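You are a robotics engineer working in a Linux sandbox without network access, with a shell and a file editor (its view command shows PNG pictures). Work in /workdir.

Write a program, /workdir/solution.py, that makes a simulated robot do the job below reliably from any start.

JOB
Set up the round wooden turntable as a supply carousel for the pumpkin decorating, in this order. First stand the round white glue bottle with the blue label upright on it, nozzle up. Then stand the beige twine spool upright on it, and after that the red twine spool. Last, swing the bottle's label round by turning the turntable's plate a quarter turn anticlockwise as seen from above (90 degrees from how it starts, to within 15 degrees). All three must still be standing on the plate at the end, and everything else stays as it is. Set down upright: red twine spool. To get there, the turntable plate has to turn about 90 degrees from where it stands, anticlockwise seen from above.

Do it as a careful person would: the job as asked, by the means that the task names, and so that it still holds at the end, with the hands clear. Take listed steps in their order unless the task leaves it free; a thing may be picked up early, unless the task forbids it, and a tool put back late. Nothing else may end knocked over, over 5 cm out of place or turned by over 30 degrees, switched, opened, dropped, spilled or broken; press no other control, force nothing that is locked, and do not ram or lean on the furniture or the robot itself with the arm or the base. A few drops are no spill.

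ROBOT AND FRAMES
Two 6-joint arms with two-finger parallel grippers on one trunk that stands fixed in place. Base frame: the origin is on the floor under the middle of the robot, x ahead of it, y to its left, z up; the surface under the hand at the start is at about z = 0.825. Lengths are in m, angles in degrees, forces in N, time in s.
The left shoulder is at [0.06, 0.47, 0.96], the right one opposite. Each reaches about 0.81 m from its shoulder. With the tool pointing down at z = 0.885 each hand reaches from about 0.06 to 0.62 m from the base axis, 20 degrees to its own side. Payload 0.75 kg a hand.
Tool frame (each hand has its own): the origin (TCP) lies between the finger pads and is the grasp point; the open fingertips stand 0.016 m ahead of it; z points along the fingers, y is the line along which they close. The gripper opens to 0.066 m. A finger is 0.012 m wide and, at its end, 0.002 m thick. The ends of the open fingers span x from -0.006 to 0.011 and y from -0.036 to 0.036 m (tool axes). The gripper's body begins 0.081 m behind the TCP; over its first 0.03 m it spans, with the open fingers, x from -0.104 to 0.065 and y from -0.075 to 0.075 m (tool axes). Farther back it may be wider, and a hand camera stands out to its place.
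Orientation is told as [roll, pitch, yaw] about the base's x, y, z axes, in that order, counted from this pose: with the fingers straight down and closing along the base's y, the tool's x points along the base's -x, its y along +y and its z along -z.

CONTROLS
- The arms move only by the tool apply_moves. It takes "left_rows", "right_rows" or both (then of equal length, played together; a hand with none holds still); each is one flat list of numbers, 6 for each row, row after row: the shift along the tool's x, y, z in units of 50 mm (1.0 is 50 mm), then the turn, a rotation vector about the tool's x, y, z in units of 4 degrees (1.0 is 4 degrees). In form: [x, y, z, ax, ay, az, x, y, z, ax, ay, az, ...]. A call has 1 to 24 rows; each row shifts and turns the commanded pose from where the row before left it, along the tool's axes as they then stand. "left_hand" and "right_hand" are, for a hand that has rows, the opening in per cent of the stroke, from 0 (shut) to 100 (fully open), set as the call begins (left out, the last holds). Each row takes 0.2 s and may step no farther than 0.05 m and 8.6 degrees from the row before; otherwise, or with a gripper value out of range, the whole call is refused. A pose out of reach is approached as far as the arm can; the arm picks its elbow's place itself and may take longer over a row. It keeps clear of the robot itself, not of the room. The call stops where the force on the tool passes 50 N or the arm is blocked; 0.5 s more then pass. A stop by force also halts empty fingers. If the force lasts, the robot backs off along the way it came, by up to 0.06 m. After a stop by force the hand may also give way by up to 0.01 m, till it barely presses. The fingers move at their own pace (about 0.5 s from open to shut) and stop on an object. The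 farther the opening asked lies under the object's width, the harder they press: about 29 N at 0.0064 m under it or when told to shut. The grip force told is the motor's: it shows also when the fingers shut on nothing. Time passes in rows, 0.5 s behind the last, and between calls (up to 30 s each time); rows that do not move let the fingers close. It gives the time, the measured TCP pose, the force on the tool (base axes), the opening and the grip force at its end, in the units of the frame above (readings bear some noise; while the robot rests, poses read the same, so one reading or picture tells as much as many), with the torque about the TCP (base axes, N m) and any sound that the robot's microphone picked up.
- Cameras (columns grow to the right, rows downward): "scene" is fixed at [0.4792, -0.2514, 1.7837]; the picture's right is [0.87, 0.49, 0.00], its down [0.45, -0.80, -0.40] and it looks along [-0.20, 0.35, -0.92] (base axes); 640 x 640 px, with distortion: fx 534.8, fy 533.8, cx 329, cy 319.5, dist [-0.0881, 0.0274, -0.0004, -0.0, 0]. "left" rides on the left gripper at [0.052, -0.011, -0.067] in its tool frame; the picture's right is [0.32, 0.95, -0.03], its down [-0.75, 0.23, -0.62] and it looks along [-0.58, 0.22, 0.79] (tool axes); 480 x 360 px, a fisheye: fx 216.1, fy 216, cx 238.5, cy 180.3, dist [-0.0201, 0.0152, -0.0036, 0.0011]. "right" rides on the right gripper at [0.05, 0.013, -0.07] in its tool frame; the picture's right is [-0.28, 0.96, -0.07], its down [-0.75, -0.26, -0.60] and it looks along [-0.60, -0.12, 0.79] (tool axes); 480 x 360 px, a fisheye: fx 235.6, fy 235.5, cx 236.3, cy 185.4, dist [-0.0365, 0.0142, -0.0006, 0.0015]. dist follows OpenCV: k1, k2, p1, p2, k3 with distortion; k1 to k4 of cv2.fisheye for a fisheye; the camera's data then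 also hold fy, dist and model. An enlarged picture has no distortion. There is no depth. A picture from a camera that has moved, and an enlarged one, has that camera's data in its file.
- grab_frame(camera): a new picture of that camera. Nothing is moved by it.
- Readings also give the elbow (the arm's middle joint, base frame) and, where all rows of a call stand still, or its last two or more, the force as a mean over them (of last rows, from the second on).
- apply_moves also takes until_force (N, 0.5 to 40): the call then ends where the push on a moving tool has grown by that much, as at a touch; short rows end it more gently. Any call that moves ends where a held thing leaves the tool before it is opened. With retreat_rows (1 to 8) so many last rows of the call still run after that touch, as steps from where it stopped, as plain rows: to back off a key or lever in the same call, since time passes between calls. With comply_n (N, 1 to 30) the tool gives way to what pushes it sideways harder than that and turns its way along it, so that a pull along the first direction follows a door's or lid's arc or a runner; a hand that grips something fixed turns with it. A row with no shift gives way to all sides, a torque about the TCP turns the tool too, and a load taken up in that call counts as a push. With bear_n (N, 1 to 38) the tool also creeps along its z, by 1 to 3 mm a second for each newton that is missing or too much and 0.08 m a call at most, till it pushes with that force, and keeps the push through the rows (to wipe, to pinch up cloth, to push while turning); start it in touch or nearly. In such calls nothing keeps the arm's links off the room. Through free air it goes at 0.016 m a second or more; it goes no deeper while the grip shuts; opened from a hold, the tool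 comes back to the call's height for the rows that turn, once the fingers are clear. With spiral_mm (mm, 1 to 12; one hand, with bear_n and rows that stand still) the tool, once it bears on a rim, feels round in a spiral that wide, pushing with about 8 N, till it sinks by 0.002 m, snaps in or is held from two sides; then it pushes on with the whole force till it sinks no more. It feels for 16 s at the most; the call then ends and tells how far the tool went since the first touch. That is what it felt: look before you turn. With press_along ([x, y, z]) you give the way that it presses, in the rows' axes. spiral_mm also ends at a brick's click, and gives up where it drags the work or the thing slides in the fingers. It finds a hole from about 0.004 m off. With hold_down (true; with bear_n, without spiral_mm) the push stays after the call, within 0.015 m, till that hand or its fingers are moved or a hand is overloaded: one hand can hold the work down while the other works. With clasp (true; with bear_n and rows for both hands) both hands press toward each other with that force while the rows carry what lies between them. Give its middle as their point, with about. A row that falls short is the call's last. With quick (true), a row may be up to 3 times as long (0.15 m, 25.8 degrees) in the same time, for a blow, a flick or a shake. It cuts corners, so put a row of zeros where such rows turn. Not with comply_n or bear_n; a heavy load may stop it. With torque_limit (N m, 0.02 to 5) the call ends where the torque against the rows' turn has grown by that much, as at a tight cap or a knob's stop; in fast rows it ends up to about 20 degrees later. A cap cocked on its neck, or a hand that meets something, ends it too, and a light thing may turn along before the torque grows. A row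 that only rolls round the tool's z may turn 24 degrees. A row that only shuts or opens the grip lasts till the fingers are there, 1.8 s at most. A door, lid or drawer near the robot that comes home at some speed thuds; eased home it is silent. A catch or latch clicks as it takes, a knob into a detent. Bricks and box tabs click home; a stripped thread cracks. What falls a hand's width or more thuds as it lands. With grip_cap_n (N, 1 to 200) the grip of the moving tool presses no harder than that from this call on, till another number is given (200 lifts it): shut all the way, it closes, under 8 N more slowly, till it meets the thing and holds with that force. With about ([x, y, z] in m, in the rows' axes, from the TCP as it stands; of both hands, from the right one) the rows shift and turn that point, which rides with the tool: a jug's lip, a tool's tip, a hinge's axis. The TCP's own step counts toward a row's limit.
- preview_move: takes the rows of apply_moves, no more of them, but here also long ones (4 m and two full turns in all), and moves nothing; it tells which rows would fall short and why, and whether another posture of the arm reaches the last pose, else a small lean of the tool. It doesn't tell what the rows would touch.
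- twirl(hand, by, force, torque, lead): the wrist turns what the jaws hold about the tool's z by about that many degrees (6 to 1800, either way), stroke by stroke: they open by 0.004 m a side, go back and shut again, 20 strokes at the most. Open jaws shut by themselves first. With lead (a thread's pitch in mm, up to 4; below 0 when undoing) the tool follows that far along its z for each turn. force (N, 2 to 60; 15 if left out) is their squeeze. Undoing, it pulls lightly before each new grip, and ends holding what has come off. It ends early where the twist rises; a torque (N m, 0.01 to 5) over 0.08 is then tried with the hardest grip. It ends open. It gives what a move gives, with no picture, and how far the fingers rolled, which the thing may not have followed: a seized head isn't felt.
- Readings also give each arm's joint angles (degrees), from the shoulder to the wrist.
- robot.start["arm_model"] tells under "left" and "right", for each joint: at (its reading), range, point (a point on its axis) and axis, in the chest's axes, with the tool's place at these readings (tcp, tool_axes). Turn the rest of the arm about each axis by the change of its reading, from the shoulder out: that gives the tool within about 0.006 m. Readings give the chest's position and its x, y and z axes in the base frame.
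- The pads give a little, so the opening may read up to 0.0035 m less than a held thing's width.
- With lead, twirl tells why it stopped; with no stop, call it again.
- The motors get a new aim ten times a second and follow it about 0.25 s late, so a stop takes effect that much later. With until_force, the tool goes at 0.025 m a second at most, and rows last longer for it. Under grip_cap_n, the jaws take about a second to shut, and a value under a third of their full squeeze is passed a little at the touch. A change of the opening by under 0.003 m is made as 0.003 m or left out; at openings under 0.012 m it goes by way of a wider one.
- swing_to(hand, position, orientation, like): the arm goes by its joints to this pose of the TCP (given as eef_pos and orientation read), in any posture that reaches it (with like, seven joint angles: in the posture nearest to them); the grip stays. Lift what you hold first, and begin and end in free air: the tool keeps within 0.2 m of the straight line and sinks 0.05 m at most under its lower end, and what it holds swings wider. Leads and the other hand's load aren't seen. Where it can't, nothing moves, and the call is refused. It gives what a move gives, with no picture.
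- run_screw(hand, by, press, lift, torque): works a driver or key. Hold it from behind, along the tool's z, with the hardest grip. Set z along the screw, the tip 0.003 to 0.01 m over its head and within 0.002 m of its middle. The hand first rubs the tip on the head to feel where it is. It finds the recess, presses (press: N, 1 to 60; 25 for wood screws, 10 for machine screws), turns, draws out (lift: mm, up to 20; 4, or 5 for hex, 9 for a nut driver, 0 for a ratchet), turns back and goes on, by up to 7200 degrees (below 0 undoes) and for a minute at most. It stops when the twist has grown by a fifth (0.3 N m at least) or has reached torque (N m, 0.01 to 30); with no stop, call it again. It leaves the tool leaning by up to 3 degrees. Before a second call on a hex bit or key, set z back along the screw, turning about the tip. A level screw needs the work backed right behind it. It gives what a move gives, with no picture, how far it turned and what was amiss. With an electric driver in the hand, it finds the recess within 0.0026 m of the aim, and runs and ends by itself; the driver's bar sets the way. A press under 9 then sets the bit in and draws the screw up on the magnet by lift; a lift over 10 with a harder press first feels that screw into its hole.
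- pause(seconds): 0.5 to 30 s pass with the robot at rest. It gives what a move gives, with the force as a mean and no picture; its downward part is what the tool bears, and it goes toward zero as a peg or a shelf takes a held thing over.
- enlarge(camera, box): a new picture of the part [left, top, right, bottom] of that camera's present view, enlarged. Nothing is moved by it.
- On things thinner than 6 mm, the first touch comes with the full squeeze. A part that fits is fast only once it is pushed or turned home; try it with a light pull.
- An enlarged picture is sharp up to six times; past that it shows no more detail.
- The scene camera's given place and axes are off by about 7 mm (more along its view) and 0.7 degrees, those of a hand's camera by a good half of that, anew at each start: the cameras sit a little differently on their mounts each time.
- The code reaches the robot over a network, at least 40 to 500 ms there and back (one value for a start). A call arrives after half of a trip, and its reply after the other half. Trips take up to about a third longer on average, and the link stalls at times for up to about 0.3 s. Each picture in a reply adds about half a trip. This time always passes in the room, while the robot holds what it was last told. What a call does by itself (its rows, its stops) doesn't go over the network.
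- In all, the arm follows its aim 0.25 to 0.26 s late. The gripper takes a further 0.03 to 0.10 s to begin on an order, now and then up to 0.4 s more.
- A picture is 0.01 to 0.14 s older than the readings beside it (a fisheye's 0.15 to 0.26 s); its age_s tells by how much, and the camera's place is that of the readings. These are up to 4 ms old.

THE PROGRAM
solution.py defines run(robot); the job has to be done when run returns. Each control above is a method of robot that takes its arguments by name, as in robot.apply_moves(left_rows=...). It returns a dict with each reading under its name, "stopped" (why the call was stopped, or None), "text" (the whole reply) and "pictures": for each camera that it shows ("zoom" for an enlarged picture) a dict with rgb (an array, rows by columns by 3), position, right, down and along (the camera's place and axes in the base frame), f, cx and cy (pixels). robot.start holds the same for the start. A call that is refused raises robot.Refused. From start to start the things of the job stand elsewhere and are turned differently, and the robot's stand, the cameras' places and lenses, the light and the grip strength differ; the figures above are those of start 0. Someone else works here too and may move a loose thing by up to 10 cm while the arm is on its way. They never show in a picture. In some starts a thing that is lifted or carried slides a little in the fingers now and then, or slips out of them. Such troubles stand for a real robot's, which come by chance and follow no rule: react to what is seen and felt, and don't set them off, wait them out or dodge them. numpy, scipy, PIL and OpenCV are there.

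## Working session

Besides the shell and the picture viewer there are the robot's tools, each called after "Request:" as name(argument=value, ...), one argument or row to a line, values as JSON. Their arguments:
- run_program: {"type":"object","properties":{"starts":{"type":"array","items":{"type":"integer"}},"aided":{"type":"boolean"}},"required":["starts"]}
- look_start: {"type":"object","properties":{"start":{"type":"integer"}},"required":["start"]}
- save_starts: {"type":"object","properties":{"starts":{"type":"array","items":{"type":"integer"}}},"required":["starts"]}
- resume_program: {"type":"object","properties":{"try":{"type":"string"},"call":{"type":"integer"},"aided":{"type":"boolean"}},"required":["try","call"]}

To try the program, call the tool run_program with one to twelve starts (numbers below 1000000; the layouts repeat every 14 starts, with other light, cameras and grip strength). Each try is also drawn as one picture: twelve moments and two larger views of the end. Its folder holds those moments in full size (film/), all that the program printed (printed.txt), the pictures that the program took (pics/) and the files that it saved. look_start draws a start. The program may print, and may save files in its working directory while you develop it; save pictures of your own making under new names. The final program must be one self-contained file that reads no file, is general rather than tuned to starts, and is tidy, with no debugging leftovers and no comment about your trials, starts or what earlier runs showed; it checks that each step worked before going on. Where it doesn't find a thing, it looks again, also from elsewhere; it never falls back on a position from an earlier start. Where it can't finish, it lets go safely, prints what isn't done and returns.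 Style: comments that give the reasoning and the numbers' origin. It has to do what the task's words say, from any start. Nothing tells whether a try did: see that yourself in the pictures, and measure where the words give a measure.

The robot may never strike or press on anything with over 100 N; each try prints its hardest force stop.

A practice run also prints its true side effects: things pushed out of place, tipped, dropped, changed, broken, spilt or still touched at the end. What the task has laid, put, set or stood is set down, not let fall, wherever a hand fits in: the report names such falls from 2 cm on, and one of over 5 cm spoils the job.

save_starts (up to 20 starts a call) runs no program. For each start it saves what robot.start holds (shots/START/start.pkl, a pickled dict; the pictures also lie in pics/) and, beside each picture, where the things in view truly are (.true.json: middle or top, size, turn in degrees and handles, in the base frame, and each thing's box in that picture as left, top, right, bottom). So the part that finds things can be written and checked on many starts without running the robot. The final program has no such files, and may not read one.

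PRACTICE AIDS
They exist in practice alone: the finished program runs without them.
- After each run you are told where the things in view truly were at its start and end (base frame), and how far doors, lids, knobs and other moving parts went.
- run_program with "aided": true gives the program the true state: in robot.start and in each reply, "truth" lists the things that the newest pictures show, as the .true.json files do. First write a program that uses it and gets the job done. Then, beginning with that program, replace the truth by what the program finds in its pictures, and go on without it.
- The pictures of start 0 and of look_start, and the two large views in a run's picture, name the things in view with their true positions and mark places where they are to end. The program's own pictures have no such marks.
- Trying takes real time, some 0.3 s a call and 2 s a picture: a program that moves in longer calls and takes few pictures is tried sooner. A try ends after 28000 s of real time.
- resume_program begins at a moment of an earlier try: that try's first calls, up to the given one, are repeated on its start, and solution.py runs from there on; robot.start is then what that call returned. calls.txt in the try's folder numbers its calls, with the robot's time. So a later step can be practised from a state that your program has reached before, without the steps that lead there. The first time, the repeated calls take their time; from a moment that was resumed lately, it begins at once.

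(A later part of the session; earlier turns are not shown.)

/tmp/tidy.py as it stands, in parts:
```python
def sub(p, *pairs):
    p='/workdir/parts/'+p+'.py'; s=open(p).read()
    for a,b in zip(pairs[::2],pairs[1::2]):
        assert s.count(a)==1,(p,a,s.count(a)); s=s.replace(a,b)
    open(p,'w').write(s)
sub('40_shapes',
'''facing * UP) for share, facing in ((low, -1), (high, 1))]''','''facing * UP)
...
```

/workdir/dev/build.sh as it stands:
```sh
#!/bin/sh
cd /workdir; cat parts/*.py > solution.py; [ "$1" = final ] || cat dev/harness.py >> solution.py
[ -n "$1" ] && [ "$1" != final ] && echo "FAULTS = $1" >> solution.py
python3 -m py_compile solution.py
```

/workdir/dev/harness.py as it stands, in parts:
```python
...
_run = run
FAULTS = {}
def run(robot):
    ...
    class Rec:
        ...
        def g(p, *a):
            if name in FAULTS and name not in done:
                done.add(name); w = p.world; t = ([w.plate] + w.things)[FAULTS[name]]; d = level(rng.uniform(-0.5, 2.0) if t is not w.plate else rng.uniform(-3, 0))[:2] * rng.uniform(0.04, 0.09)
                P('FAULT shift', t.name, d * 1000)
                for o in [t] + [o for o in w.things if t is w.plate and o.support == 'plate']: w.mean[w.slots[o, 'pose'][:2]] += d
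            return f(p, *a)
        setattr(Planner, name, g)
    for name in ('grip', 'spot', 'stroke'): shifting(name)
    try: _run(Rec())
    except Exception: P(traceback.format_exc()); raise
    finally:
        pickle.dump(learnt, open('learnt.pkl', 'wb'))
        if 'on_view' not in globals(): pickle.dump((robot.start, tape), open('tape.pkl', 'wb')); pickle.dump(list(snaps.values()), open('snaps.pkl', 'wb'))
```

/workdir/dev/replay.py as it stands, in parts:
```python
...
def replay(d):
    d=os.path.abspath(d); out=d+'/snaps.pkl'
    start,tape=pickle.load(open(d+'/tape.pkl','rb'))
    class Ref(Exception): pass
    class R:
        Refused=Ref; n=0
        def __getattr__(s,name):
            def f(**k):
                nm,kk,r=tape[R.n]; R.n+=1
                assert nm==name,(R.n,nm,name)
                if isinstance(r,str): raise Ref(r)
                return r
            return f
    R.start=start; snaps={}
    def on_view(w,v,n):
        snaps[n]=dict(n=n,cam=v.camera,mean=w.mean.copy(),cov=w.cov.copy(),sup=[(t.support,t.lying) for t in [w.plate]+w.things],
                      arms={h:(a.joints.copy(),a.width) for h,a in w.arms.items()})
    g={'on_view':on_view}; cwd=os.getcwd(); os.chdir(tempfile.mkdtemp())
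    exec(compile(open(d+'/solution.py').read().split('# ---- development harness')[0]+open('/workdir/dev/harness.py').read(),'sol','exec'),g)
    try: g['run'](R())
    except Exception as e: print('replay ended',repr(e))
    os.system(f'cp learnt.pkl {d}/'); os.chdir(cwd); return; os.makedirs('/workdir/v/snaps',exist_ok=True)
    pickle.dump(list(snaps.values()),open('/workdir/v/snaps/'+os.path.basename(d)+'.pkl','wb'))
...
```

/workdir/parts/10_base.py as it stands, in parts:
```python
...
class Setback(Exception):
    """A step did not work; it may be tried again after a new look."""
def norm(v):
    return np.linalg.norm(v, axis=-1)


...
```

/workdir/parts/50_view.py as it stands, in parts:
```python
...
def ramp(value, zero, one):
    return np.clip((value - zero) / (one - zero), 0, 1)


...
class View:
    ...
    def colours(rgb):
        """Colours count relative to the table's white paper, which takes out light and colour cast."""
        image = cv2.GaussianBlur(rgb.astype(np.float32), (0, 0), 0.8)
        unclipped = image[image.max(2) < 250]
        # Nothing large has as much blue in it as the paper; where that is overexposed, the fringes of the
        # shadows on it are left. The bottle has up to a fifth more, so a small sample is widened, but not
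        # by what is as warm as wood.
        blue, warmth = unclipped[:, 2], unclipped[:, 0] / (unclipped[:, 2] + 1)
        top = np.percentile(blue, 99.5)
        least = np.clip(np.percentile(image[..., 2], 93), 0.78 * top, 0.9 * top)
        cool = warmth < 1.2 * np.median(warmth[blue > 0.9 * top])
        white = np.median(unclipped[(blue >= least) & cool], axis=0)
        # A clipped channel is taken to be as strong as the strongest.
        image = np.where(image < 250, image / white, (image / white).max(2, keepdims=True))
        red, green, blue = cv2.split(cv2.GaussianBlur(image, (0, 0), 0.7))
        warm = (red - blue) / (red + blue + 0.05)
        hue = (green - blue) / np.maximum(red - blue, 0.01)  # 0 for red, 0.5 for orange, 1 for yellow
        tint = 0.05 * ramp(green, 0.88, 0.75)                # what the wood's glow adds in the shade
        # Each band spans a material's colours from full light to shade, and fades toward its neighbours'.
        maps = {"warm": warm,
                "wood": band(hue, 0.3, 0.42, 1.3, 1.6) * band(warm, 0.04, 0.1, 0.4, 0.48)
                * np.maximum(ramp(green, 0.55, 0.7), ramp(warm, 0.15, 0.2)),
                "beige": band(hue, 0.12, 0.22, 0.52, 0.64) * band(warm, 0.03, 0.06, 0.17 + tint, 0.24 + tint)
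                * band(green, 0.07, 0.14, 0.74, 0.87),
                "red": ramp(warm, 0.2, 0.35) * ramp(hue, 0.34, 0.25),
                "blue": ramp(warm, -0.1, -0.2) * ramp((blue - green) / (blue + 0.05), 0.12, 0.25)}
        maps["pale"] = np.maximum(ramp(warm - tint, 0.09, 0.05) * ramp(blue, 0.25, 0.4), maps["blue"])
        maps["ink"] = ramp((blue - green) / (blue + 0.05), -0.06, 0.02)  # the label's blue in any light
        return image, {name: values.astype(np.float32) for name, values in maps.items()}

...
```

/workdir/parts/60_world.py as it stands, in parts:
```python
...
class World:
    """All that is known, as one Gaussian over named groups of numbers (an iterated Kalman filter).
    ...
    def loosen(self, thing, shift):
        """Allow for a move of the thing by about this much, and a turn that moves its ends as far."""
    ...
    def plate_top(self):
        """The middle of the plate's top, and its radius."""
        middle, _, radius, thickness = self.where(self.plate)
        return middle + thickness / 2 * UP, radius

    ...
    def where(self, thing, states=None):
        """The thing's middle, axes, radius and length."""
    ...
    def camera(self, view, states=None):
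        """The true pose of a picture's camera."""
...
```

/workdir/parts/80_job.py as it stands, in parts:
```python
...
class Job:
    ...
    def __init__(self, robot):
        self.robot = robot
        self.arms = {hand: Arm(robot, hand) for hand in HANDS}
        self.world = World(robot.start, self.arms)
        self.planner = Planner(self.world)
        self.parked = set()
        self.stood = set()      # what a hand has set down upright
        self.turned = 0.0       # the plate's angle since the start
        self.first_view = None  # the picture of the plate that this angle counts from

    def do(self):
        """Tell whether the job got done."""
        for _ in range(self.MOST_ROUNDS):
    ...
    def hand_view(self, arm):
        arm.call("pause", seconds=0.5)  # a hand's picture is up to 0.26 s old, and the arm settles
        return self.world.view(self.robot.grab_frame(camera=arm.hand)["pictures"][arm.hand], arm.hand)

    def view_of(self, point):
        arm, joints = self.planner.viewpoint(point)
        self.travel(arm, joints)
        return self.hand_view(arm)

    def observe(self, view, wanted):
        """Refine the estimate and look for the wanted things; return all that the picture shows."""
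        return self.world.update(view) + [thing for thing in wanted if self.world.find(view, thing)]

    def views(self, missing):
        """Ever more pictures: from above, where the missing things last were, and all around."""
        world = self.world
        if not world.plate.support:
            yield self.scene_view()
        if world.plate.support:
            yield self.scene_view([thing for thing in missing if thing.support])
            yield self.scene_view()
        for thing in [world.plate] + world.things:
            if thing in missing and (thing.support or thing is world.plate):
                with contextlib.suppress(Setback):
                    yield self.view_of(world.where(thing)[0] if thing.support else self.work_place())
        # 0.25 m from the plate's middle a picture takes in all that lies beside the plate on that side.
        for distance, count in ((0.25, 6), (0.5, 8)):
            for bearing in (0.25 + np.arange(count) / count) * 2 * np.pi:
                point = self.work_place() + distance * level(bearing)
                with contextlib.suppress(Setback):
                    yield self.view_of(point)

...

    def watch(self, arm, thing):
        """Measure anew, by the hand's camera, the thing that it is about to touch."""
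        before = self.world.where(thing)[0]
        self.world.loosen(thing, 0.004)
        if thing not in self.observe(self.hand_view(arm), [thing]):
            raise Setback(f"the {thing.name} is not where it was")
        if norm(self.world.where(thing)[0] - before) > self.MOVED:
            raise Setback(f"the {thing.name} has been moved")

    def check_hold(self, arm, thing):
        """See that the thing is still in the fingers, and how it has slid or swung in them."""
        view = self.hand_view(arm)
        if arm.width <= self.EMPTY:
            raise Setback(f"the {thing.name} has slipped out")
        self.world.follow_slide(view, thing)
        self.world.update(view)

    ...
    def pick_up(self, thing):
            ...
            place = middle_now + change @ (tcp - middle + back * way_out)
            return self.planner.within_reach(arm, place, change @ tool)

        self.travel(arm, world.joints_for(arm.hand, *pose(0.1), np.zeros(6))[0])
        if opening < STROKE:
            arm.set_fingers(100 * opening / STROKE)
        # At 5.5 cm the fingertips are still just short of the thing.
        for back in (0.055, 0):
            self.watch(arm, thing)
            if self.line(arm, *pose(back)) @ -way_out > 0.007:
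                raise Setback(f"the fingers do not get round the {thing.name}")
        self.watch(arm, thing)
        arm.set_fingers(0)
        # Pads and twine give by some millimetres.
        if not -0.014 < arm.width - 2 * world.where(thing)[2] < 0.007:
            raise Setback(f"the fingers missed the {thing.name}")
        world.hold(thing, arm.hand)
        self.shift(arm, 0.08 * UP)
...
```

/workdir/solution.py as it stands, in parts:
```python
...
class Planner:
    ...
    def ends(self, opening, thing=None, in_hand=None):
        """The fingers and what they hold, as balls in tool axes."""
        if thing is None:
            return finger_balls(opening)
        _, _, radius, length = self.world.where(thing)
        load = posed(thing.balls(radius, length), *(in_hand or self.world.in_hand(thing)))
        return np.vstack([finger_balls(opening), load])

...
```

```bash
cd /workdir && cat > /tmp/e.py <<'E'
exec(open('/tmp/tidy.py').read().split("sub('40_shapes'")[0])
sub('50_view',
'''in the shade
        # Each band''','''in the shade
        deep = tint + 0.14 * ramp(green, 0.6, 0.25)          # and the twine's own glow, between its turns
        # Each band''',
'0.17 + tint, 0.24 + tint','0.17 + deep, 0.24 + deep')
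s=open('/workdir/parts/80_job.py').read()
old=s[s.index('    def watch('):s.index('    def check_hold(')]
sub('80_job',old,'''    def watch(self, arm, thing, confirmed):
        """Measure anew, by the hand's camera, the thing that it is about to touch."""
        before = self.world.where(thing)[0]
        self.world.loosen(thing, 0.004)
        seen = self.observe(self.hand_view(arm), [] if confirmed else [thing])
        if not confirmed and (thing not in seen or norm(self.world.where(thing)[0] - before) > self.MOVED):
            self.doubted = True
            raise Setback(f"the {thing.name} is not seen where it was")

''',
'''that this angle counts from
''','''that this angle counts from
        self.target = None      # where the overview showed the thing that a hand last went for
        self.doubted = False    # whether that hand's camera then missed it there
''',
'''        world = self.world
        # One picture of both the thing and the plate ties the hand's errors and the table's height down.
        self.observe(self.view_of(0.65 * world.where(thing)[0] + 0.35 * world.plate_top()[0]), [thing])
''','''        world, target = self.world, self.world.where(thing)[0]
        # If the overview shows it in a doubted place again, the hand's camera was wrong, and only refines.
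        confirmed = self.doubted and norm(target - self.target) < self.MOVED
        self.target, self.doubted = target, False
        # One picture of both the thing and the plate ties the hand's errors and the table's height down.
        self.observe(self.view_of(0.65 * target + 0.35 * world.plate_top()[0]), [] if confirmed else [thing])
''',
'''            self.watch(arm, thing)
            if''','''            self.watch(arm, thing, confirmed)
            if''',
'''        self.watch(arm, thing)
        arm.set''','''        self.watch(arm, thing, confirmed)
        arm.set''')
E
python3 /tmp/e.py && python3 - <<'E'
p='/workdir/dev/harness.py'; s=open(p).read()
s=s.replace("    try: _run(Rec())","""    if FAULTS.get('blind'):  # the hands' cameras make out no beige twine from near
        _view = World.view
        def view(w, picture, hand=None):
            v = _view(w, picture, hand); t = w.things[1]
            if hand and t.support and norm(w.camera(v)[0] - w.where(t)[0]) < 0.16: v.maps['beige'] *= 0
            return v
        World.view = view
    try: _run(Rec())"""); open(p,'w').write(s)
E
dev/build.sh "{'blind':1,'grip':1}"; awk 'length>110' parts/*.py
```

```text
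(no output)
```

Request:
run_program(
  starts=[300],
  aided=true,
)

```text
start 300: the program ran to its end; ended at 264 s after 163 calls; force stops 0; side effects: none; picture: runs/027_start300/film.png
truly, at the start (base frame, m): craft glue bottle middle [0.474, 0.274, 0.75], turned -85.0 degrees; turntable top [0.418, 0.076, 0.764], turned 91.0 degrees; jute twine spool middle [0.359, -0.115, 0.771], turned 132.0 degrees; red twine spool middle [0.627, 0.255, 0.771], turned 14.0 degrees; turntable plate middle [0.418, 0.076, 0.756], turned to 0.0 degrees (shut 0.0, open 360.0); glue tip cap middle [0.541, 0.28, 0.75], turned -85.0 degrees; green senecio sprig middle [0.559, 0.351, 0.737], turned -79.0 degrees; houseleek rosette middle [0.631, -0.095, 0.745], turned -32.0 degrees; green senecio sprig middle [0.59, 0.413, 0.74], turned -85.0 degrees; watch chain sprig middle [0.594, 0.429, 0.746], turned -85.0 degrees; green senecio sprig middle [0.619, 0.405, 0.738], turned -85.0 degrees; watch chain sprig middle [0.566, 0.504, 0.734], turned -85.0 degrees; watch chain sprig middle [0.616, 0.485, 0.737], turned -85.0 degrees; green senecio sprig middle [0.634, 0.446, 0.743], turned -85.0 degrees; green senecio sprig middle [0.648, 0.414, 0.739], turned -85.0 degrees; green senecio sprig middle [0.671, 0.317, 0.737], turned -81.0 degrees
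truly, at the end (base frame, m): craft glue bottle middle [0.423, 0.152, 0.835], turned -36.0 degrees; turntable top [0.418, 0.076, 0.764], turned 178.0 degrees; jute twine spool middle [0.485, 0.038, 0.807], turned -129.0 degrees; red twine spool middle [0.356, 0.045, 0.807], turned 79.0 degrees; turntable plate middle [0.418, 0.076, 0.756], turned to 87.3 degrees (shut 0.0, open 360.0); purple aeonium rosette middle [0.522, 0.711, 0.754], turned -85.0 degrees
truly, parts that move: turntable plate turns from 0 (shut) to 360 (open) degrees: 0 at the start, -5.4 to 87.6 on the way, 87.3 at the end
Setback: the glue bottle is not seen where it was.
Setback: the beige spool is not seen where it was.
Done: all three stand on the plate, which is turned by 88 degrees.
```

```bash
cd /workdir && dev/build.sh final && cp -r parts dev/parts_v7 && cp solution.py dev/final_v7.py && grep -n -E "harness|truth|pickle|open\(|FAULT|trial" solution.py; wc -l solution.py; md5sum solution.py
```

```text
1597 solution.py
dfbe77796236762c0c2d210674fb8cbf  solution.py
```

Request:
run_program(
  starts=[312,313,314,315,316,317,318],
)

```text
start 312: the program ran to its end; ended at 207 s after 132 calls; force stops 0; side effects: none; picture: runs/028_start312/film.png
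truly, at the start (base frame, m): craft glue bottle middle [0.483, 0.306, 0.737], turned -84.0 degrees; turntable top [0.45, 0.107, 0.751], turned -103.0 degrees; jute twine spool middle [0.476, -0.08, 0.756], turned 163.0 degrees; red twine spool middle [0.646, 0.292, 0.756], turned -123.0 degrees; turntable plate middle [0.45, 0.107, 0.743], turned to 0.0 degrees (shut 0.0, open 360.0); glue tip cap middle [0.549, 0.313, 0.737], turned -84.0 degrees; green senecio sprig middle [0.56, 0.432, 0.725], turned -84.0 degrees; green senecio sprig middle [0.595, 0.445, 0.727], turned -84.0 degrees; watch chain sprig middle [0.599, 0.46, 0.733], turned -84.0 degrees; watch chain sprig middle [0.531, 0.523, 0.722], turned -100.0 degrees; green senecio sprig middle [0.624, 0.437, 0.725], turned -84.0 degrees; green senecio sprig middle [0.654, 0.364, 0.725], turned -91.0 degrees; watch chain sprig middle [0.62, 0.516, 0.725], turned -84.0 degrees; green senecio sprig middle [0.638, 0.478, 0.73], turned -84.0 degrees; green senecio sprig middle [0.653, 0.446, 0.726], turned -84.0 degrees; houseleek rosette middle [0.602, -0.067, 0.733], turned -128.0 degrees
truly, at the end (base frame, m): craft glue bottle middle [0.451, 0.198, 0.82], turned -35.0 degrees; turntable top [0.451, 0.107, 0.751], turned -13.0 degrees; jute twine spool middle [0.511, 0.073, 0.791], turned -102.0 degrees; red twine spool middle [0.389, 0.075, 0.791], turned -54.0 degrees; turntable plate middle [0.451, 0.107, 0.743], turned to 89.6 degrees (shut 0.0, open 360.0)
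truly, parts that move: turntable plate turns from 0 (shut) to 360 (open) degrees: 0 at the start, -5.7 to 90 on the way, 89.6 at the end
Done: all three stand on the plate, which is turned by 90 degrees.

start 313: the program ran to its end; ended at 190 s after 129 calls; force stops 0; side effects: none; picture: runs/028_start313/film.png
truly, at the start (base frame, m): craft glue bottle middle [0.49, 0.244, 0.84], turned -87.0 degrees; turntable top [0.421, 0.036, 0.86], turned 100.0 degrees; jute twine spool middle [0.384, -0.187, 0.864], turned 79.0 degrees; red twine spool middle [0.616, 0.272, 0.864], turned -95.0 degrees; turntable plate middle [0.421, 0.036, 0.85], turned to -0.0 degrees (shut 0.0, open 360.0); glue tip cap middle [0.564, 0.248, 0.84], turned -87.0 degrees; green senecio sprig middle [0.554, 0.344, 0.827], turned -58.0 degrees; houseleek rosette middle [0.582, -0.185, 0.836], turned -64.0 degrees; green senecio sprig middle [0.624, 0.393, 0.829], turned -87.0 degrees; watch chain sprig middle [0.63, 0.41, 0.836], turned -87.0 degrees; green aeonium rosette middle [0.656, -0.241, 0.839], turned -45.0 degrees; green senecio sprig middle [0.657, 0.382, 0.827], turned -87.0 degrees; green senecio sprig middle [0.692, 0.301, 0.827], turned -77.0 degrees; watch chain sprig middle [0.552, 0.504, 0.824], turned -94.0 degrees; green senecio sprig middle [0.675, 0.427, 0.833], turned -87.0 degrees; green senecio sprig middle [0.69, 0.391, 0.829], turned -87.0 degrees
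truly, at the end (base frame, m): craft glue bottle middle [0.428, 0.126, 0.939], turned -46.0 degrees; turntable top [0.421, 0.036, 0.86], turned -170.0 degrees; jute twine spool middle [0.497, -0.007, 0.907], turned 174.0 degrees; red twine spool middle [0.351, -0.009, 0.907], turned -32.0 degrees; turntable plate middle [0.421, 0.036, 0.85], turned to 90.2 degrees (shut 0.0, open 360.0); watch chain sprig middle [0.552, 0.504, 0.824], turned -94.0 degrees
truly, parts that move: turntable plate turns from 0 (shut) to 360 (open) degrees: -0 at the start, -1.6 to 90.2 on the way, 90.2 at the end
Done: all three stand on the plate, which is turned by 90 degrees.

start 314: the program ran to its end; ended at 235 s after 134 calls; force stops 0; side effects: none; picture: runs/028_start314/film.png
truly, at the start (base frame, m): craft glue bottle middle [0.474, 0.274, 0.75], turned -85.0 degrees; turntable top [0.418, 0.076, 0.764], turned 91.0 degrees; jute twine spool middle [0.359, -0.115, 0.771], turned 132.0 degrees; red twine spool middle [0.627, 0.255, 0.771], turned 14.0 degrees; turntable plate middle [0.418, 0.076, 0.756], turned to 0.0 degrees (shut 0.0, open 360.0); glue tip cap middle [0.541, 0.28, 0.75], turned -85.0 degrees; houseleek rosette middle [0.631, -0.095, 0.745], turned -32.0 degrees; green senecio sprig middle [0.559, 0.351, 0.737], turned -79.0 degrees; green senecio sprig middle [0.59, 0.413, 0.74], turned -85.0 degrees; watch chain sprig middle [0.594, 0.429, 0.746], turned -85.0 degrees; green senecio sprig middle [0.619, 0.405, 0.738], turned -85.0 degrees
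truly, at the end (base frame, m): craft glue bottle middle [0.424, 0.163, 0.835], turned -36.0 degrees; turntable top [0.418, 0.076, 0.764], turned 180.0 degrees; jute twine spool middle [0.481, 0.038, 0.807], turned -127.0 degrees; red twine spool middle [0.357, 0.034, 0.807], turned 83.0 degrees; turntable plate middle [0.418, 0.076, 0.756], turned to 89.1 degrees (shut 0.0, open 360.0)
truly, parts that move: turntable plate turns from 0 (shut) to 360 (open) degrees: 0 at the start, -8.2 to 89.9 on the way, 89.1 at the end
Done: all three stand on the plate, which is turned by 89 degrees.

start 315: the program ran to its end; ended at 189 s after 132 calls; force stops 0; side effects: none; picture: runs/028_start315/film.png
truly, at the start (base frame, m): craft glue bottle middle [0.488, 0.26, 0.767], turned -88.0 degrees; turntable top [0.422, 0.073, 0.783], turned -88.0 degrees; jute twine spool middle [0.425, -0.119, 0.79], turned 149.0 degrees; red twine spool middle [0.647, 0.247, 0.79], turned 115.0 degrees; turntable plate middle [0.422, 0.073, 0.774], turned to 0.0 degrees (shut 0.0, open 360.0); glue tip cap middle [0.557, 0.263, 0.767], turned -88.0 degrees; green senecio sprig middle [0.537, 0.432, 0.754], turned -109.0 degrees; green senecio sprig middle [0.614, 0.395, 0.756], turned -88.0 degrees; watch chain sprig middle [0.62, 0.411, 0.763], turned -88.0 degrees; green senecio sprig middle [0.644, 0.385, 0.754], turned -88.0 degrees; green senecio sprig middle [0.659, 0.317, 0.754], turned -64.0 degrees; green senecio sprig middle [0.662, 0.426, 0.76], turned -88.0 degrees; watch chain sprig middle [0.646, 0.467, 0.754], turned -88.0 degrees; green senecio sprig middle [0.674, 0.393, 0.756], turned -88.0 degrees; watch chain sprig middle [0.595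, 0.489, 0.751], turned -88.0 degrees; pink sedum tip middle [0.647, 0.483, 0.758], turned -88.0 degrees
truly, at the end (base frame, m): craft glue bottle middle [0.427, 0.157, 0.856], turned -39.0 degrees; turntable top [0.422, 0.073, 0.783], turned 1.0 degrees; jute twine spool middle [0.492, 0.032, 0.828], turned -119.0 degrees; red twine spool middle [0.354, 0.036, 0.828], turned -179.0 degrees; turntable plate middle [0.422, 0.073, 0.774], turned to 88.6 degrees (shut 0.0, open 360.0)
truly, parts that move: turntable plate turns from 0 (shut) to 360 (open) degrees: 0 at the start, -4.5 to 89.2 on the way, 88.6 at the end
Done: all three stand on the plate, which is turned by 89 degrees.

start 316: the program ran to its end; ended at 216 s after 129 calls; force stops 0; side effects: none; picture: runs/028_start316/film.png
truly, at the start (base frame, m): craft glue bottle middle [0.481, 0.197, 0.833], turned -93.0 degrees; turntable top [0.419, -0.026, 0.847], turned 15.0 degrees; jute twine spool middle [0.344, -0.193, 0.857], turned -164.0 degrees; red twine spool middle [0.652, 0.161, 0.857], turned 134.0 degrees; turntable plate middle [0.419, -0.026, 0.838], turned to 0.0 degrees (shut 0.0, open 360.0); glue tip cap middle [0.555, 0.193, 0.833], turned -93.0 degrees; green senecio sprig middle [0.549, 0.333, 0.819], turned -123.0 degrees; green senecio sprig middle [0.629, 0.33, 0.822], turned -93.0 degrees; watch chain sprig middle [0.637, 0.346, 0.829], turned -93.0 degrees; green senecio sprig middle [0.66, 0.316, 0.82], turned -93.0 degrees; green senecio sprig middle [0.684, 0.248, 0.819], turned -41.0 degrees; green senecio sprig middle [0.683, 0.359, 0.825], turned -93.0 degrees; green senecio sprig middle [0.694, 0.322, 0.821], turned -93.0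 degrees; watch chain sprig middle [0.67, 0.404, 0.819], turned -93.0 degrees; watch chain sprig middle [0.617, 0.432, 0.816], turned -93.0 degrees; houseleek rosette middle [0.604, -0.203, 0.828], turned -118.0 degrees
truly, at the end (base frame, m): craft glue bottle middle [0.421, 0.055, 0.925], turned -47.0 degrees; turntable top [0.419, -0.026, 0.847], turned 106.0 degrees; jute twine spool middle [0.352, -0.068, 0.895], turned -62.0 degrees; red twine spool middle [0.492, -0.064, 0.895], turned -135.0 degrees; turntable plate middle [0.419, -0.026, 0.838], turned to 90.2 degrees (shut 0.0, open 360.0); purple aeonium rosette middle [0.603, 0.665, 0.837], turned -93.0 degrees
truly, parts that move: turntable plate turns from 0 (shut) to 360 (open) degrees: 0 at the start, -2.8 to 90.2 on the way, 90.2 at the end
Done: all three stand on the plate, which is turned by 90 degrees.

start 317: the program ran to its end; ended at 280 s after 150 calls; force stops 0; side effects: none; picture: runs/028_start317/film.png
truly, at the start (base frame, m): craft glue bottle middle [0.488, 0.255, 0.768], turned -94.0 degrees; turntable top [0.353, 0.099, 0.785], turned -90.0 degrees; jute twine spool middle [0.324, -0.126, 0.791], turned -34.0 degrees; red twine spool middle [0.702, 0.202, 0.791], turned -2.0 degrees; turntable plate middle [0.353, 0.099, 0.776], turned to -0.0 degrees (shut 0.0, open 360.0); houseleek rosette middle [0.5, -0.102, 0.764], turned -92.0 degrees; green aeonium rosette middle [0.566, -0.21, 0.767], turned -136.0 degrees; glue tip cap middle [0.555, 0.251, 0.768], turned -94.0 degrees; green senecio sprig middle [0.574, 0.347, 0.755], turned -107.0 degrees; lilac graptoveria rosette middle [0.704, 0.013, 0.765], turned -53.0 degrees; green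 senecio sprig middle [0.625, 0.374, 0.758], turned -94.0 degrees
truly, at the end (base frame, m): craft glue bottle middle [0.353, 0.184, 0.856], turned -36.0 degrees; turntable top [0.353, 0.099, 0.785], turned 0.0 degrees; jute twine spool middle [0.425, 0.064, 0.829], turned 66.0 degrees; red twine spool middle [0.288, 0.063, 0.829], turned 67.0 degrees; turntable plate middle [0.353, 0.099, 0.776], turned to 90.4 degrees (shut 0.0, open 360.0); glue tip cap middle [0.353, 0.184, 0.924], turned -36.0 degrees
truly, parts that move: turntable plate turns from 0 (shut) to 360 (open) degrees: -0 at the start, -2.7 to 91.4 on the way, 90.4 at the end
Done: all three stand on the plate, which is turned by 91 degrees.

start 318: the program ran to its end; ended at 194 s after 130 calls; force stops 0; side effects: none; picture: runs/028_start318/film.png
truly, at the start (base frame, m): craft glue bottle middle [0.509, 0.221, 0.832], turned -86.0 degrees; turntable top [0.401, 0.004, 0.852], turned -90.0 degrees; jute twine spool middle [0.497, -0.211, 0.858], turned -137.0 degrees; red twine spool middle [0.674, 0.216, 0.858], turned -75.0 degrees; turntable plate middle [0.401, 0.004, 0.842], turned to 0.0 degrees (shut 0.0, open 360.0); houseleek rosette middle [0.651, -0.138, 0.828], turned -96.0 degrees; glue tip cap middle [0.583, 0.226, 0.832], turned -86.0 degrees; green aeonium rosette middle [0.691, -0.26, 0.831], turned -32.0 degrees; green senecio sprig middle [0.563, 0.355, 0.819], turned -44.0 degrees
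truly, at the end (base frame, m): craft glue bottle middle [0.401, 0.094, 0.93], turned -48.0 degrees; turntable top [0.401, 0.004, 0.852], turned 1.0 degrees; jute twine spool middle [0.322, -0.043, 0.901], turned -16.0 degrees; red twine spool middle [0.485, -0.036, 0.901], turned -26.0 degrees; turntable plate middle [0.401, 0.004, 0.842], turned to 90.1 degrees (shut 0.0, open 360.0); purple aeonium rosette middle [0.576, 0.7, 0.837], turned -86.0 degrees; watch chain sprig middle [0.592, 0.496, 0.816], turned -58.0 degrees
truly, parts that move: turntable plate turns from 0 (shut) to 360 (open) degrees: 0 at the start, -4.1 to 90.2 on the way, 90.1 at the end
Done: all three stand on the plate, which is turned by 90 degrees.
```

Request:
run_program(
  starts=[319,320,321,322,323,324,325],
)

```text
start 319: the program ran to its end; ended at 362 s after 176 calls; force stops 0; side effects: none; picture: runs/029_start319/film.png
truly, at the start (base frame, m): craft glue bottle middle [0.499, 0.244, 0.742], turned -96.0 degrees; turntable top [0.368, 0.06, 0.759], turned 82.0 degrees; jute twine spool middle [0.377, -0.142, 0.763], turned -101.0 degrees; red twine spool middle [0.668, 0.199, 0.763], turned -135.0 degrees; turntable plate middle [0.368, 0.06, 0.75], turned to 0.0 degrees (shut 0.0, open 360.0); green senecio sprig middle [0.546, 0.325, 0.729], turned -59.0 degrees; houseleek rosette middle [0.49, -0.125, 0.738], turned -146.0 degrees; glue tip cap middle [0.565, 0.237, 0.742], turned -96.0 degrees; watch chain sprig middle [0.645, 0.372, 0.738], turned -96.0 degrees; green senecio sprig middle [0.638, 0.357, 0.732], turned -96.0 degrees; watch chain sprig middle [0.631, 0.449, 0.727], turned -96.0 degrees; green senecio sprig middle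 [0.665, 0.344, 0.73], turned -96.0 degrees; watch chain sprig middle [0.677, 0.422, 0.729], turned -96.0 degrees; green senecio sprig middle [0.687, 0.381, 0.735], turned -96.0 degrees; green senecio sprig middle [0.679, 0.286, 0.73], turned -116.0 degrees; pink sedum tip middle [0.68, 0.437, 0.734], turned -96.0 degrees
truly, at the end (base frame, m): craft glue bottle middle [0.367, 0.145, 0.83], turned -52.0 degrees; turntable top [0.368, 0.061, 0.759], turned 173.0 degrees; jute twine spool middle [0.439, 0.031, 0.802], turned 8.0 degrees; red twine spool middle [0.291, 0.033, 0.802], turned -54.0 degrees; turntable plate middle [0.368, 0.061, 0.75], turned to 91.1 degrees (shut 0.0, open 360.0)
truly, parts that move: turntable plate turns from 0 (shut) to 360 (open) degrees: 0 at the start, -6.7 to 91.4 on the way, 91.1 at the end
Setback: the beige spool has swung in the fingers.
Done: all three stand on the plate, which is turned by 91 degrees.

start 320: the program ran to its end; ended at 194 s after 134 calls; force stops 0; side effects: none; picture: runs/029_start320/film.png
truly, at the start (base frame, m): craft glue bottle middle [0.474, 0.209, 0.859], turned -91.0 degrees; turntable top [0.394, -0.016, 0.879], turned -2.0 degrees; jute twine spool middle [0.375, -0.222, 0.884], turned 103.0 degrees; red twine spool middle [0.639, 0.201, 0.884], turned 97.0 degrees; turntable plate middle [0.394, -0.016, 0.869], turned to 0.0 degrees (shut 0.0, open 360.0); glue tip cap middle [0.551, 0.208, 0.859], turned -91.0 degrees; green senecio sprig middle [0.552, 0.317, 0.844], turned -119.0 degrees; houseleek rosette middle [0.566, -0.257, 0.854], turned -142.0 degrees; green senecio sprig middle [0.623, 0.353, 0.847], turned -91.0 degrees; watch chain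 sprig middle [0.63, 0.37, 0.854], turned -91.0 degrees
truly, at the end (base frame, m): craft glue bottle middle [0.386, 0.068, 0.96], turned -52.0 degrees; turntable top [0.395, -0.016, 0.879], turned 87.0 degrees; jute twine spool middle [0.476, -0.063, 0.929], turned -179.0 degrees; red twine spool middle [0.313, -0.064, 0.929], turned 159.0 degrees; turntable plate middle [0.395, -0.016, 0.869], turned to 89.4 degrees (shut 0.0, open 360.0); watch chain sprig middle [0.571, 0.459, 0.841], turned -144.0 degrees
truly, parts that move: turntable plate turns from 0 (shut) to 360 (open) degrees: 0 at the start, -1.9 to 89.4 on the way, 89.4 at the end
Done: all three stand on the plate, which is turned by 89 degrees.

start 321: the program ran to its end; ended at 219 s after 134 calls; force stops 0; side effects: none; picture: runs/029_start321/film.png
truly, at the start (base frame, m): craft glue bottle middle [0.147, 0.982, 0.785], turned -5.0 degrees; turntable top [0.348, 0.888, 0.801], turned -91.0 degrees; jute twine spool middle [0.509, 0.799, 0.804], turned -109.0 degrees; red twine spool middle [0.19, 1.115, 0.804], turned 154.0 degrees; turntable plate middle [0.348, 0.888, 0.792], turned to 0.0 degrees (shut 0.0, open 360.0); glue tip cap middle [0.154, 1.052, 0.785], turned -5.0 degrees; green senecio sprig middle [0.034, 1.089, 0.772], turned -5.0 degrees; green senecio sprig middle [0.119, 1.144, 0.772], turned -37.0 degrees; green senecio sprig middle [0.027, 1.127, 0.774], turned -5.0 degrees; watch chain sprig middle [-0.044, 1.078, 0.769], turned -40.0 degrees; watch chain sprig middle [0.012, 1.134, 0.78], turned -5.0 degrees; green senecio sprig middle [0.042, 1.155, 0.772], turned -5.0 degrees
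truly, at the end (base frame, m): craft glue bottle middle [0.276, 0.931, 0.875], turned 47.0 degrees; turntable top [0.348, 0.888, 0.801], turned -1.0 degrees; jute twine spool middle [0.418, 0.926, 0.843], turned 42.0 degrees; red twine spool middle [0.346, 0.805, 0.843], turned -132.0 degrees; turntable plate middle [0.348, 0.888, 0.792], turned to 89.8 degrees (shut 0.0, open 360.0)
truly, parts that move: turntable plate turns from 0 (shut) to 360 (open) degrees: 0 at the start, -1.1 to 90.5 on the way, 89.8 at the end
Done: all three stand on the plate, which is turned by 90 degrees.

start 322: the program ran to its end; ended at 225 s after 129 calls; force stops 0; side effects: none; picture: runs/029_start322/film.png
truly, at the start (base frame, m): craft glue bottle middle [0.457, 0.268, 0.849], turned -89.0 degrees; turntable top [0.359, 0.067, 0.868], turned 19.0 degrees; jute twine spool middle [0.331, -0.136, 0.872], turned -45.0 degrees; red twine spool middle [0.644, 0.245, 0.872], turned 83.0 degrees; turntable plate middle [0.359, 0.067, 0.858], turned to 0.0 degrees (shut 0.0, open 360.0); houseleek rosette middle [0.544, -0.114, 0.845], turned -95.0 degrees; glue tip cap middle [0.532, 0.27, 0.849], turned -89.0 degrees; green senecio sprig middle [0.509, 0.426, 0.835], turned -85.0 degrees
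truly, at the end (base frame, m): craft glue bottle middle [0.357, 0.157, 0.948], turned -51.0 degrees; turntable top [0.359, 0.067, 0.868], turned 110.0 degrees; jute twine spool middle [0.437, 0.026, 0.915], turned 53.0 degrees; red twine spool middle [0.284, 0.022, 0.915], turned 147.0 degrees; turntable plate middle [0.359, 0.067, 0.858], turned to 91.2 degrees (shut 0.0, open 360.0); watch chain sprig middle [0.519, 0.548, 0.832], turned -120.0 degrees; green senecio sprig middle [0.509, 0.426, 0.835], turned -85.0 degrees; purple aeonium rosette middle [0.546, 0.756, 0.854], turned -89.0 degrees; glue tip cap middle [0.357, 0.157, 1.024], turned -51.0 degrees; bronze graptosedum sprig middle [0.624, 0.653, 0.849], turned -89.0 degrees; watch chain sprig middle [0.604, 0.433, 0.845], turned -88.0 degrees; green senecio sprig middle [0.598, 0.416, 0.838], turned -89.0 degrees; finger jade sprig middle [0.642, 0.575, 0.837], turned -89.0 degrees; watch chain sprig middle [0.633, 0.494, 0.835], turned -88.0 degrees; pink sedum tip middle [0.635, 0.512, 0.84], turned -89.0 degrees
truly, parts that move: turntable plate turns from 0 (shut) to 360 (open) degrees: 0 at the start, -1.2 to 91.7 on the way, 91.2 at the end
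Done: all three stand on the plate, which is turned by 91 degrees.

start 323: the program ran to its end; ended at 187 s after 129 calls; force stops 0; side effects: none; picture: runs/029_start323/film.png
truly, at the start (base frame, m): craft glue bottle middle [0.449, 0.307, 0.842], turned -90.0 degrees; turntable top [0.401, 0.093, 0.861], turned -69.0 degrees; jute twine spool middle [0.373, -0.143, 0.867], turned -32.0 degrees; red twine spool middle [0.647, 0.286, 0.867], turned 46.0 degrees; turntable plate middle [0.401, 0.093, 0.851], turned to 0.0 degrees (shut 0.0, open 360.0); glue tip cap middle [0.523, 0.307, 0.842], turned -90.0 degrees; green senecio sprig middle [0.544, 0.414, 0.828], turned -113.0 degrees; houseleek rosette middle [0.546, -0.14, 0.837], turned -70.0 degrees; green senecio sprig middle [0.59, 0.45, 0.83], turned -90.0 degrees; watch chain sprig middle [0.596, 0.467, 0.837], turned -89.0 degrees; green senecio sprig middle [0.647, 0.378, 0.828], turned -97.0 degrees; green senecio sprig middle [0.622, 0.438, 0.828], turned -89.0 degrees; green aeonium rosette middle [0.647, -0.106, 0.841], turned -45.0 degrees; green senecio sprig middle [0.655, 0.445, 0.83], turned -89.0 degrees; green senecio sprig middle [0.642, 0.482, 0.834], turned -89.0 degrees; watch chain sprig middle [0.527, 0.571, 0.825], turned -79.0 degrees
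truly, at the end (base frame, m): craft glue bottle middle [0.4, 0.18, 0.94], turned -34.0 degrees; turntable top [0.401, 0.093, 0.861], turned 20.0 degrees; jute twine spool middle [0.478, 0.05, 0.911], turned 68.0 degrees; red twine spool middle [0.324, 0.048, 0.911], turned 107.0 degrees; turntable plate middle [0.401, 0.093, 0.851], turned to 89.8 degrees (shut 0.0, open 360.0); watch chain sprig middle [0.527, 0.571, 0.825], turned -79.0 degrees; green senecio sprig middle [0.544, 0.414, 0.828], turned -113.0 degrees; glue tip cap middle [0.4, 0.18, 1.015], turned -34.0 degrees; purple aeonium rosette middle [0.544, 0.787, 0.847], turned -90.0 degrees; watch chain sprig middle [0.596, 0.467, 0.837], turned -89.0 degrees; green senecio sprig middle [0.59, 0.45, 0.83], turned -90.0 degrees; bronze graptosedum sprig middle [0.62, 0.684, 0.841], turned -90.0 degrees; watch chain sprig middle [0.626, 0.527, 0.828], turned -89.0 degrees; pink sedum tip middle [0.628, 0.545, 0.833], turned -90.0 degrees; finger jade sprig middle [0.636, 0.607, 0.829], turned -89.0 degrees
truly, parts that move: turntable plate turns from 0 (shut) to 360 (open) degrees: 0 at the start, -3.1 to 90.2 on the way, 89.8 at the end
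Done: all three stand on the plate, which is turned by 90 degrees.

start 324: the program ran to its end; ended at 213 s after 133 calls; force stops 0; side effects: none; picture: runs/029_start324/film.png
truly, at the start (base frame, m): craft glue bottle middle [0.532, 0.131, 0.829], turned -95.0 degrees; turntable top [0.455, -0.071, 0.844], turned 167.0 degrees; jute twine spool middle [0.402, -0.248, 0.854], turned -45.0 degrees; red twine spool middle [0.667, 0.157, 0.854], turned 102.0 degrees; turntable plate middle [0.455, -0.071, 0.835], turned to -0.0 degrees (shut 0.0, open 360.0); glue tip cap middle [0.606, 0.124, 0.829], turned -95.0 degrees; green senecio sprig middle [0.613, 0.276, 0.816], turned -61.0 degrees; green senecio sprig middle [0.685, 0.259, 0.818], turned -95.0 degrees; watch chain sprig middle [0.693, 0.275, 0.826], turned -95.0 degrees; green senecio sprig middle [0.715, 0.244, 0.816], turned -95.0 degrees
truly, at the end (base frame, m): craft glue bottle middle [0.467, 0.013, 0.922], turned -53.0 degrees; turntable top [0.455, -0.071, 0.844], turned -107.0 degrees; jute twine spool middle [0.382, -0.108, 0.892], turned 53.0 degrees; red twine spool middle [0.494, -0.144, 0.892], turned -177.0 degrees; turntable plate middle [0.455, -0.071, 0.835], turned to 85.8 degrees (shut 0.0, open 360.0)
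truly, parts that move: turntable plate turns from 0 (shut) to 360 (open) degrees: -0 at the start, -3.8 to 85.8 on the way, 85.8 at the end
Done: all three stand on the plate, which is turned by 86 degrees.

start 325: the program ran to its end; ended at 237 s after 130 calls; force stops 0; side effects: none; picture: runs/029_start325/film.png
truly, at the start (base frame, m): craft glue bottle middle [0.472, 0.311, 0.822], turned -87.0 degrees; turntable top [0.374, 0.095, 0.839], turned -108.0 degrees; jute twine spool middle [0.457, -0.144, 0.847], turned 94.0 degrees; red twine spool middle [0.631, 0.273, 0.847], turned 40.0 degrees; turntable plate middle [0.374, 0.095, 0.83], turned to -0.0 degrees (shut 0.0, open 360.0); houseleek rosette middle [0.565, -0.139, 0.818], turned -81.0 degrees; glue tip cap middle [0.546, 0.315, 0.822], turned -87.0 degrees; green senecio sprig middle [0.542, 0.412, 0.809], turned -74.0 degrees; green aeonium rosette middle [0.699, -0.096, 0.821], turned -114.0 degrees; green senecio sprig middle [0.605, 0.459, 0.811], turned -87.0 degrees; green senecio sprig middle [0.655, 0.391, 0.809], turned -86.0 degrees; watch chain sprig middle [0.611, 0.475, 0.818], turned -87.0 degrees
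truly, at the end (base frame, m): craft glue bottle middle [0.376, 0.181, 0.917], turned -47.0 degrees; turntable top [0.374, 0.095, 0.839], turned -18.0 degrees; jute twine spool middle [0.449, 0.053, 0.887], turned -158.0 degrees; red twine spool middle [0.306, 0.053, 0.887], turned 108.0 degrees; turntable plate middle [0.374, 0.095, 0.83], turned to 89.3 degrees (shut 0.0, open 360.0); watch chain sprig middle [0.532, 0.559, 0.805], turned -124.0 degrees; glue tip cap middle [0.376, 0.181, 0.991], turned -47.0 degrees; green senecio sprig middle [0.542, 0.412, 0.809], turned -74.0 degrees; purple aeonium rosette middle [0.545, 0.789, 0.827], turned -87.0 degrees
truly, parts that move: turntable plate turns from 0 (shut) to 360 (open) degrees: -0 at the start, -3 to 89.8 on the way, 89.3 at the end
Done: all three stand on the plate, which is turned by 89 degrees.
```

```bash
cd /workdir && python3 - <<'E'
import cv2,numpy as np,glob
ims=[]
for d in sorted(glob.glob('runs/02[89]_*')):
    im=cv2.resize(cv2.imread(sorted(glob.glob(d+'/pics/*_zoom.png'))[-1]),(230,230),interpolation=cv2.INTER_AREA); cv2.putText(im,d[-3:],(4,18),0,.6,(0,0,255),2); ims.append(im)
ims.append(ims[0]*0)
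cv2.imwrite('v/ends.png',np.vstack([np.hstack(ims[k:k+5]) for k in (0,5,10)]))
E
md5sum solution.py; head -8 solution.py; tail -8 solution.py
```

```text
dfbe77796236762c0c2d210674fb8cbf  solution.py
"""Stand the glue bottle and two twine spools on the turntable, then turn its plate a quarter turn.

The readings of the hands are degrees off and no height is known beforehand, so one estimate holds
the table's height, the things' places and sizes, and the errors of the cameras and arms. Every
picture refines it through the outlines of the things. Grips and places are chosen by trying
candidates against the arms' reach and the room around them.
"""
import contextlib


def run(robot):
    job = Job(robot)
    if job.do():
        print(f"Done: all three stand on the plate, which is turned by {job.turned / DEG:.0f} degrees.")
    else:
        job.give_up()
```

View /workdir/v/ends.png

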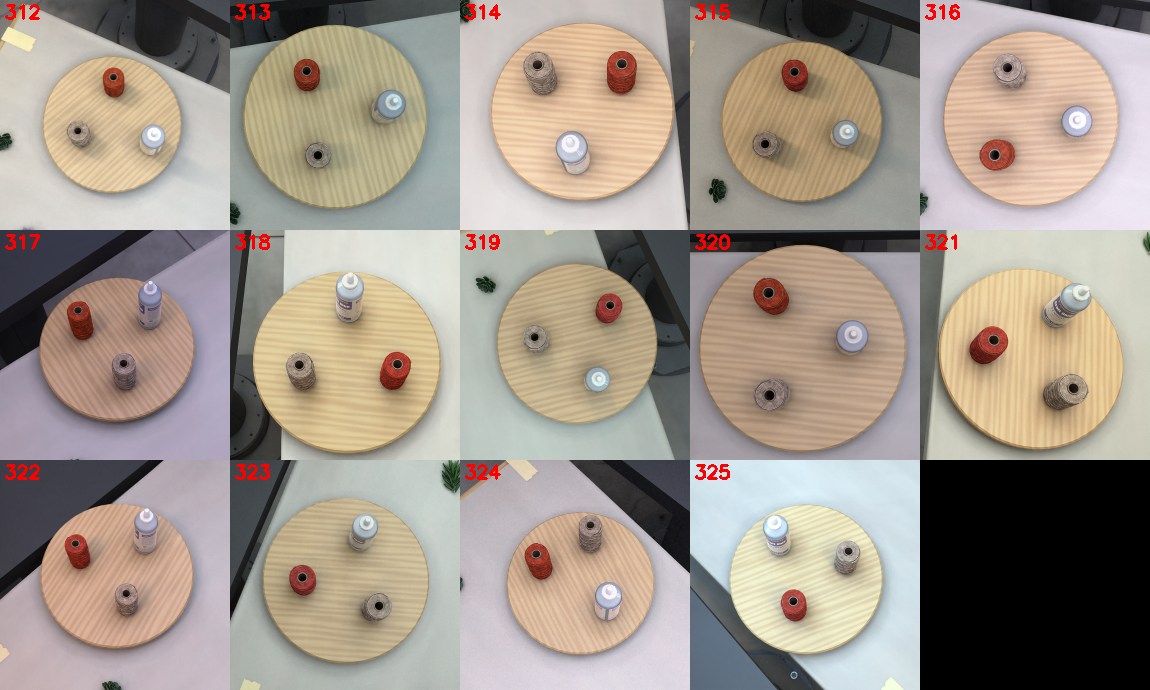

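View /workdir/runs/029_start319/film.png

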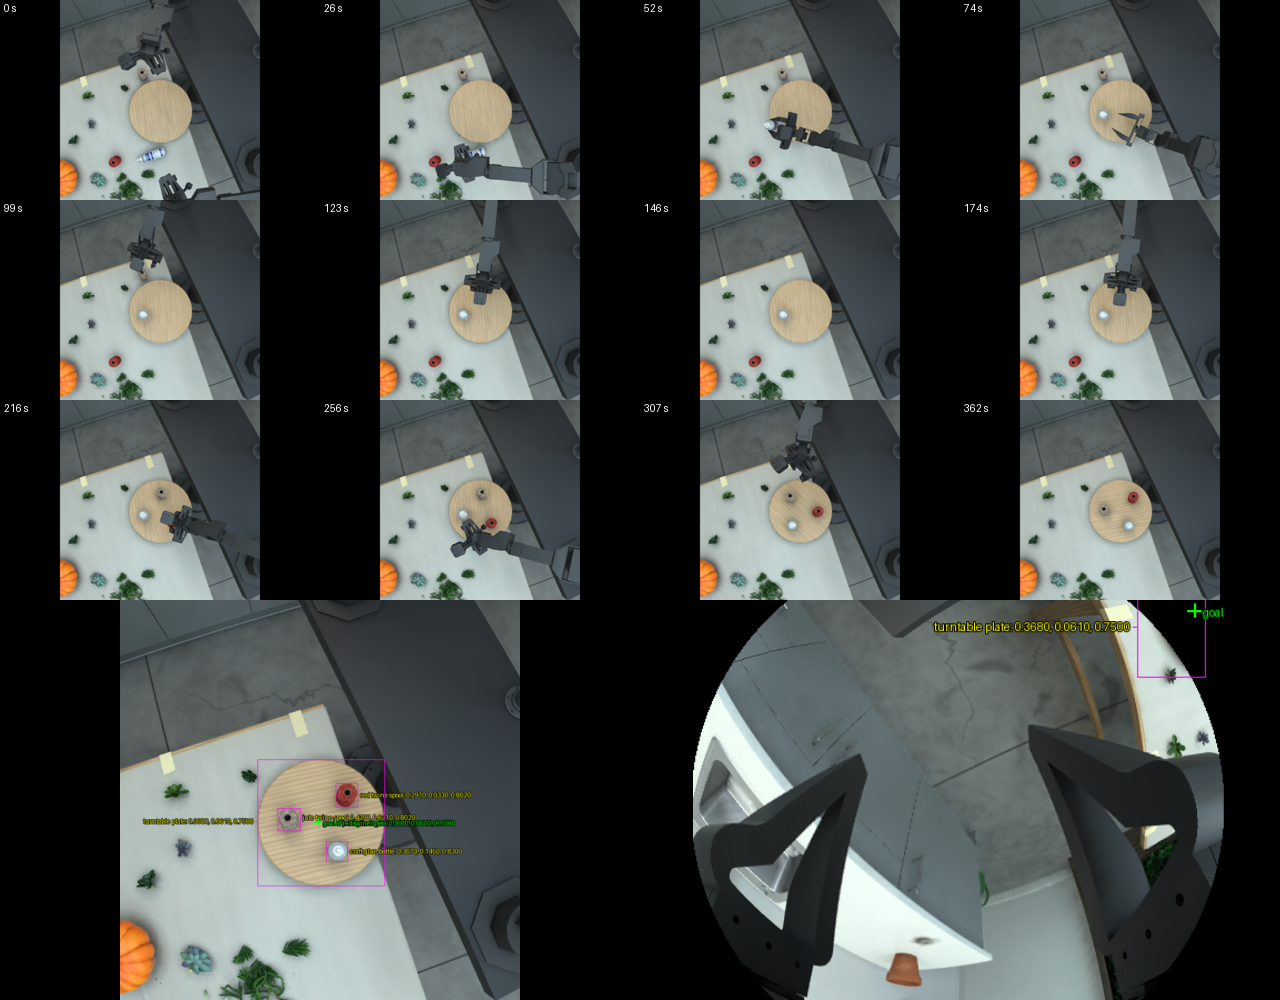

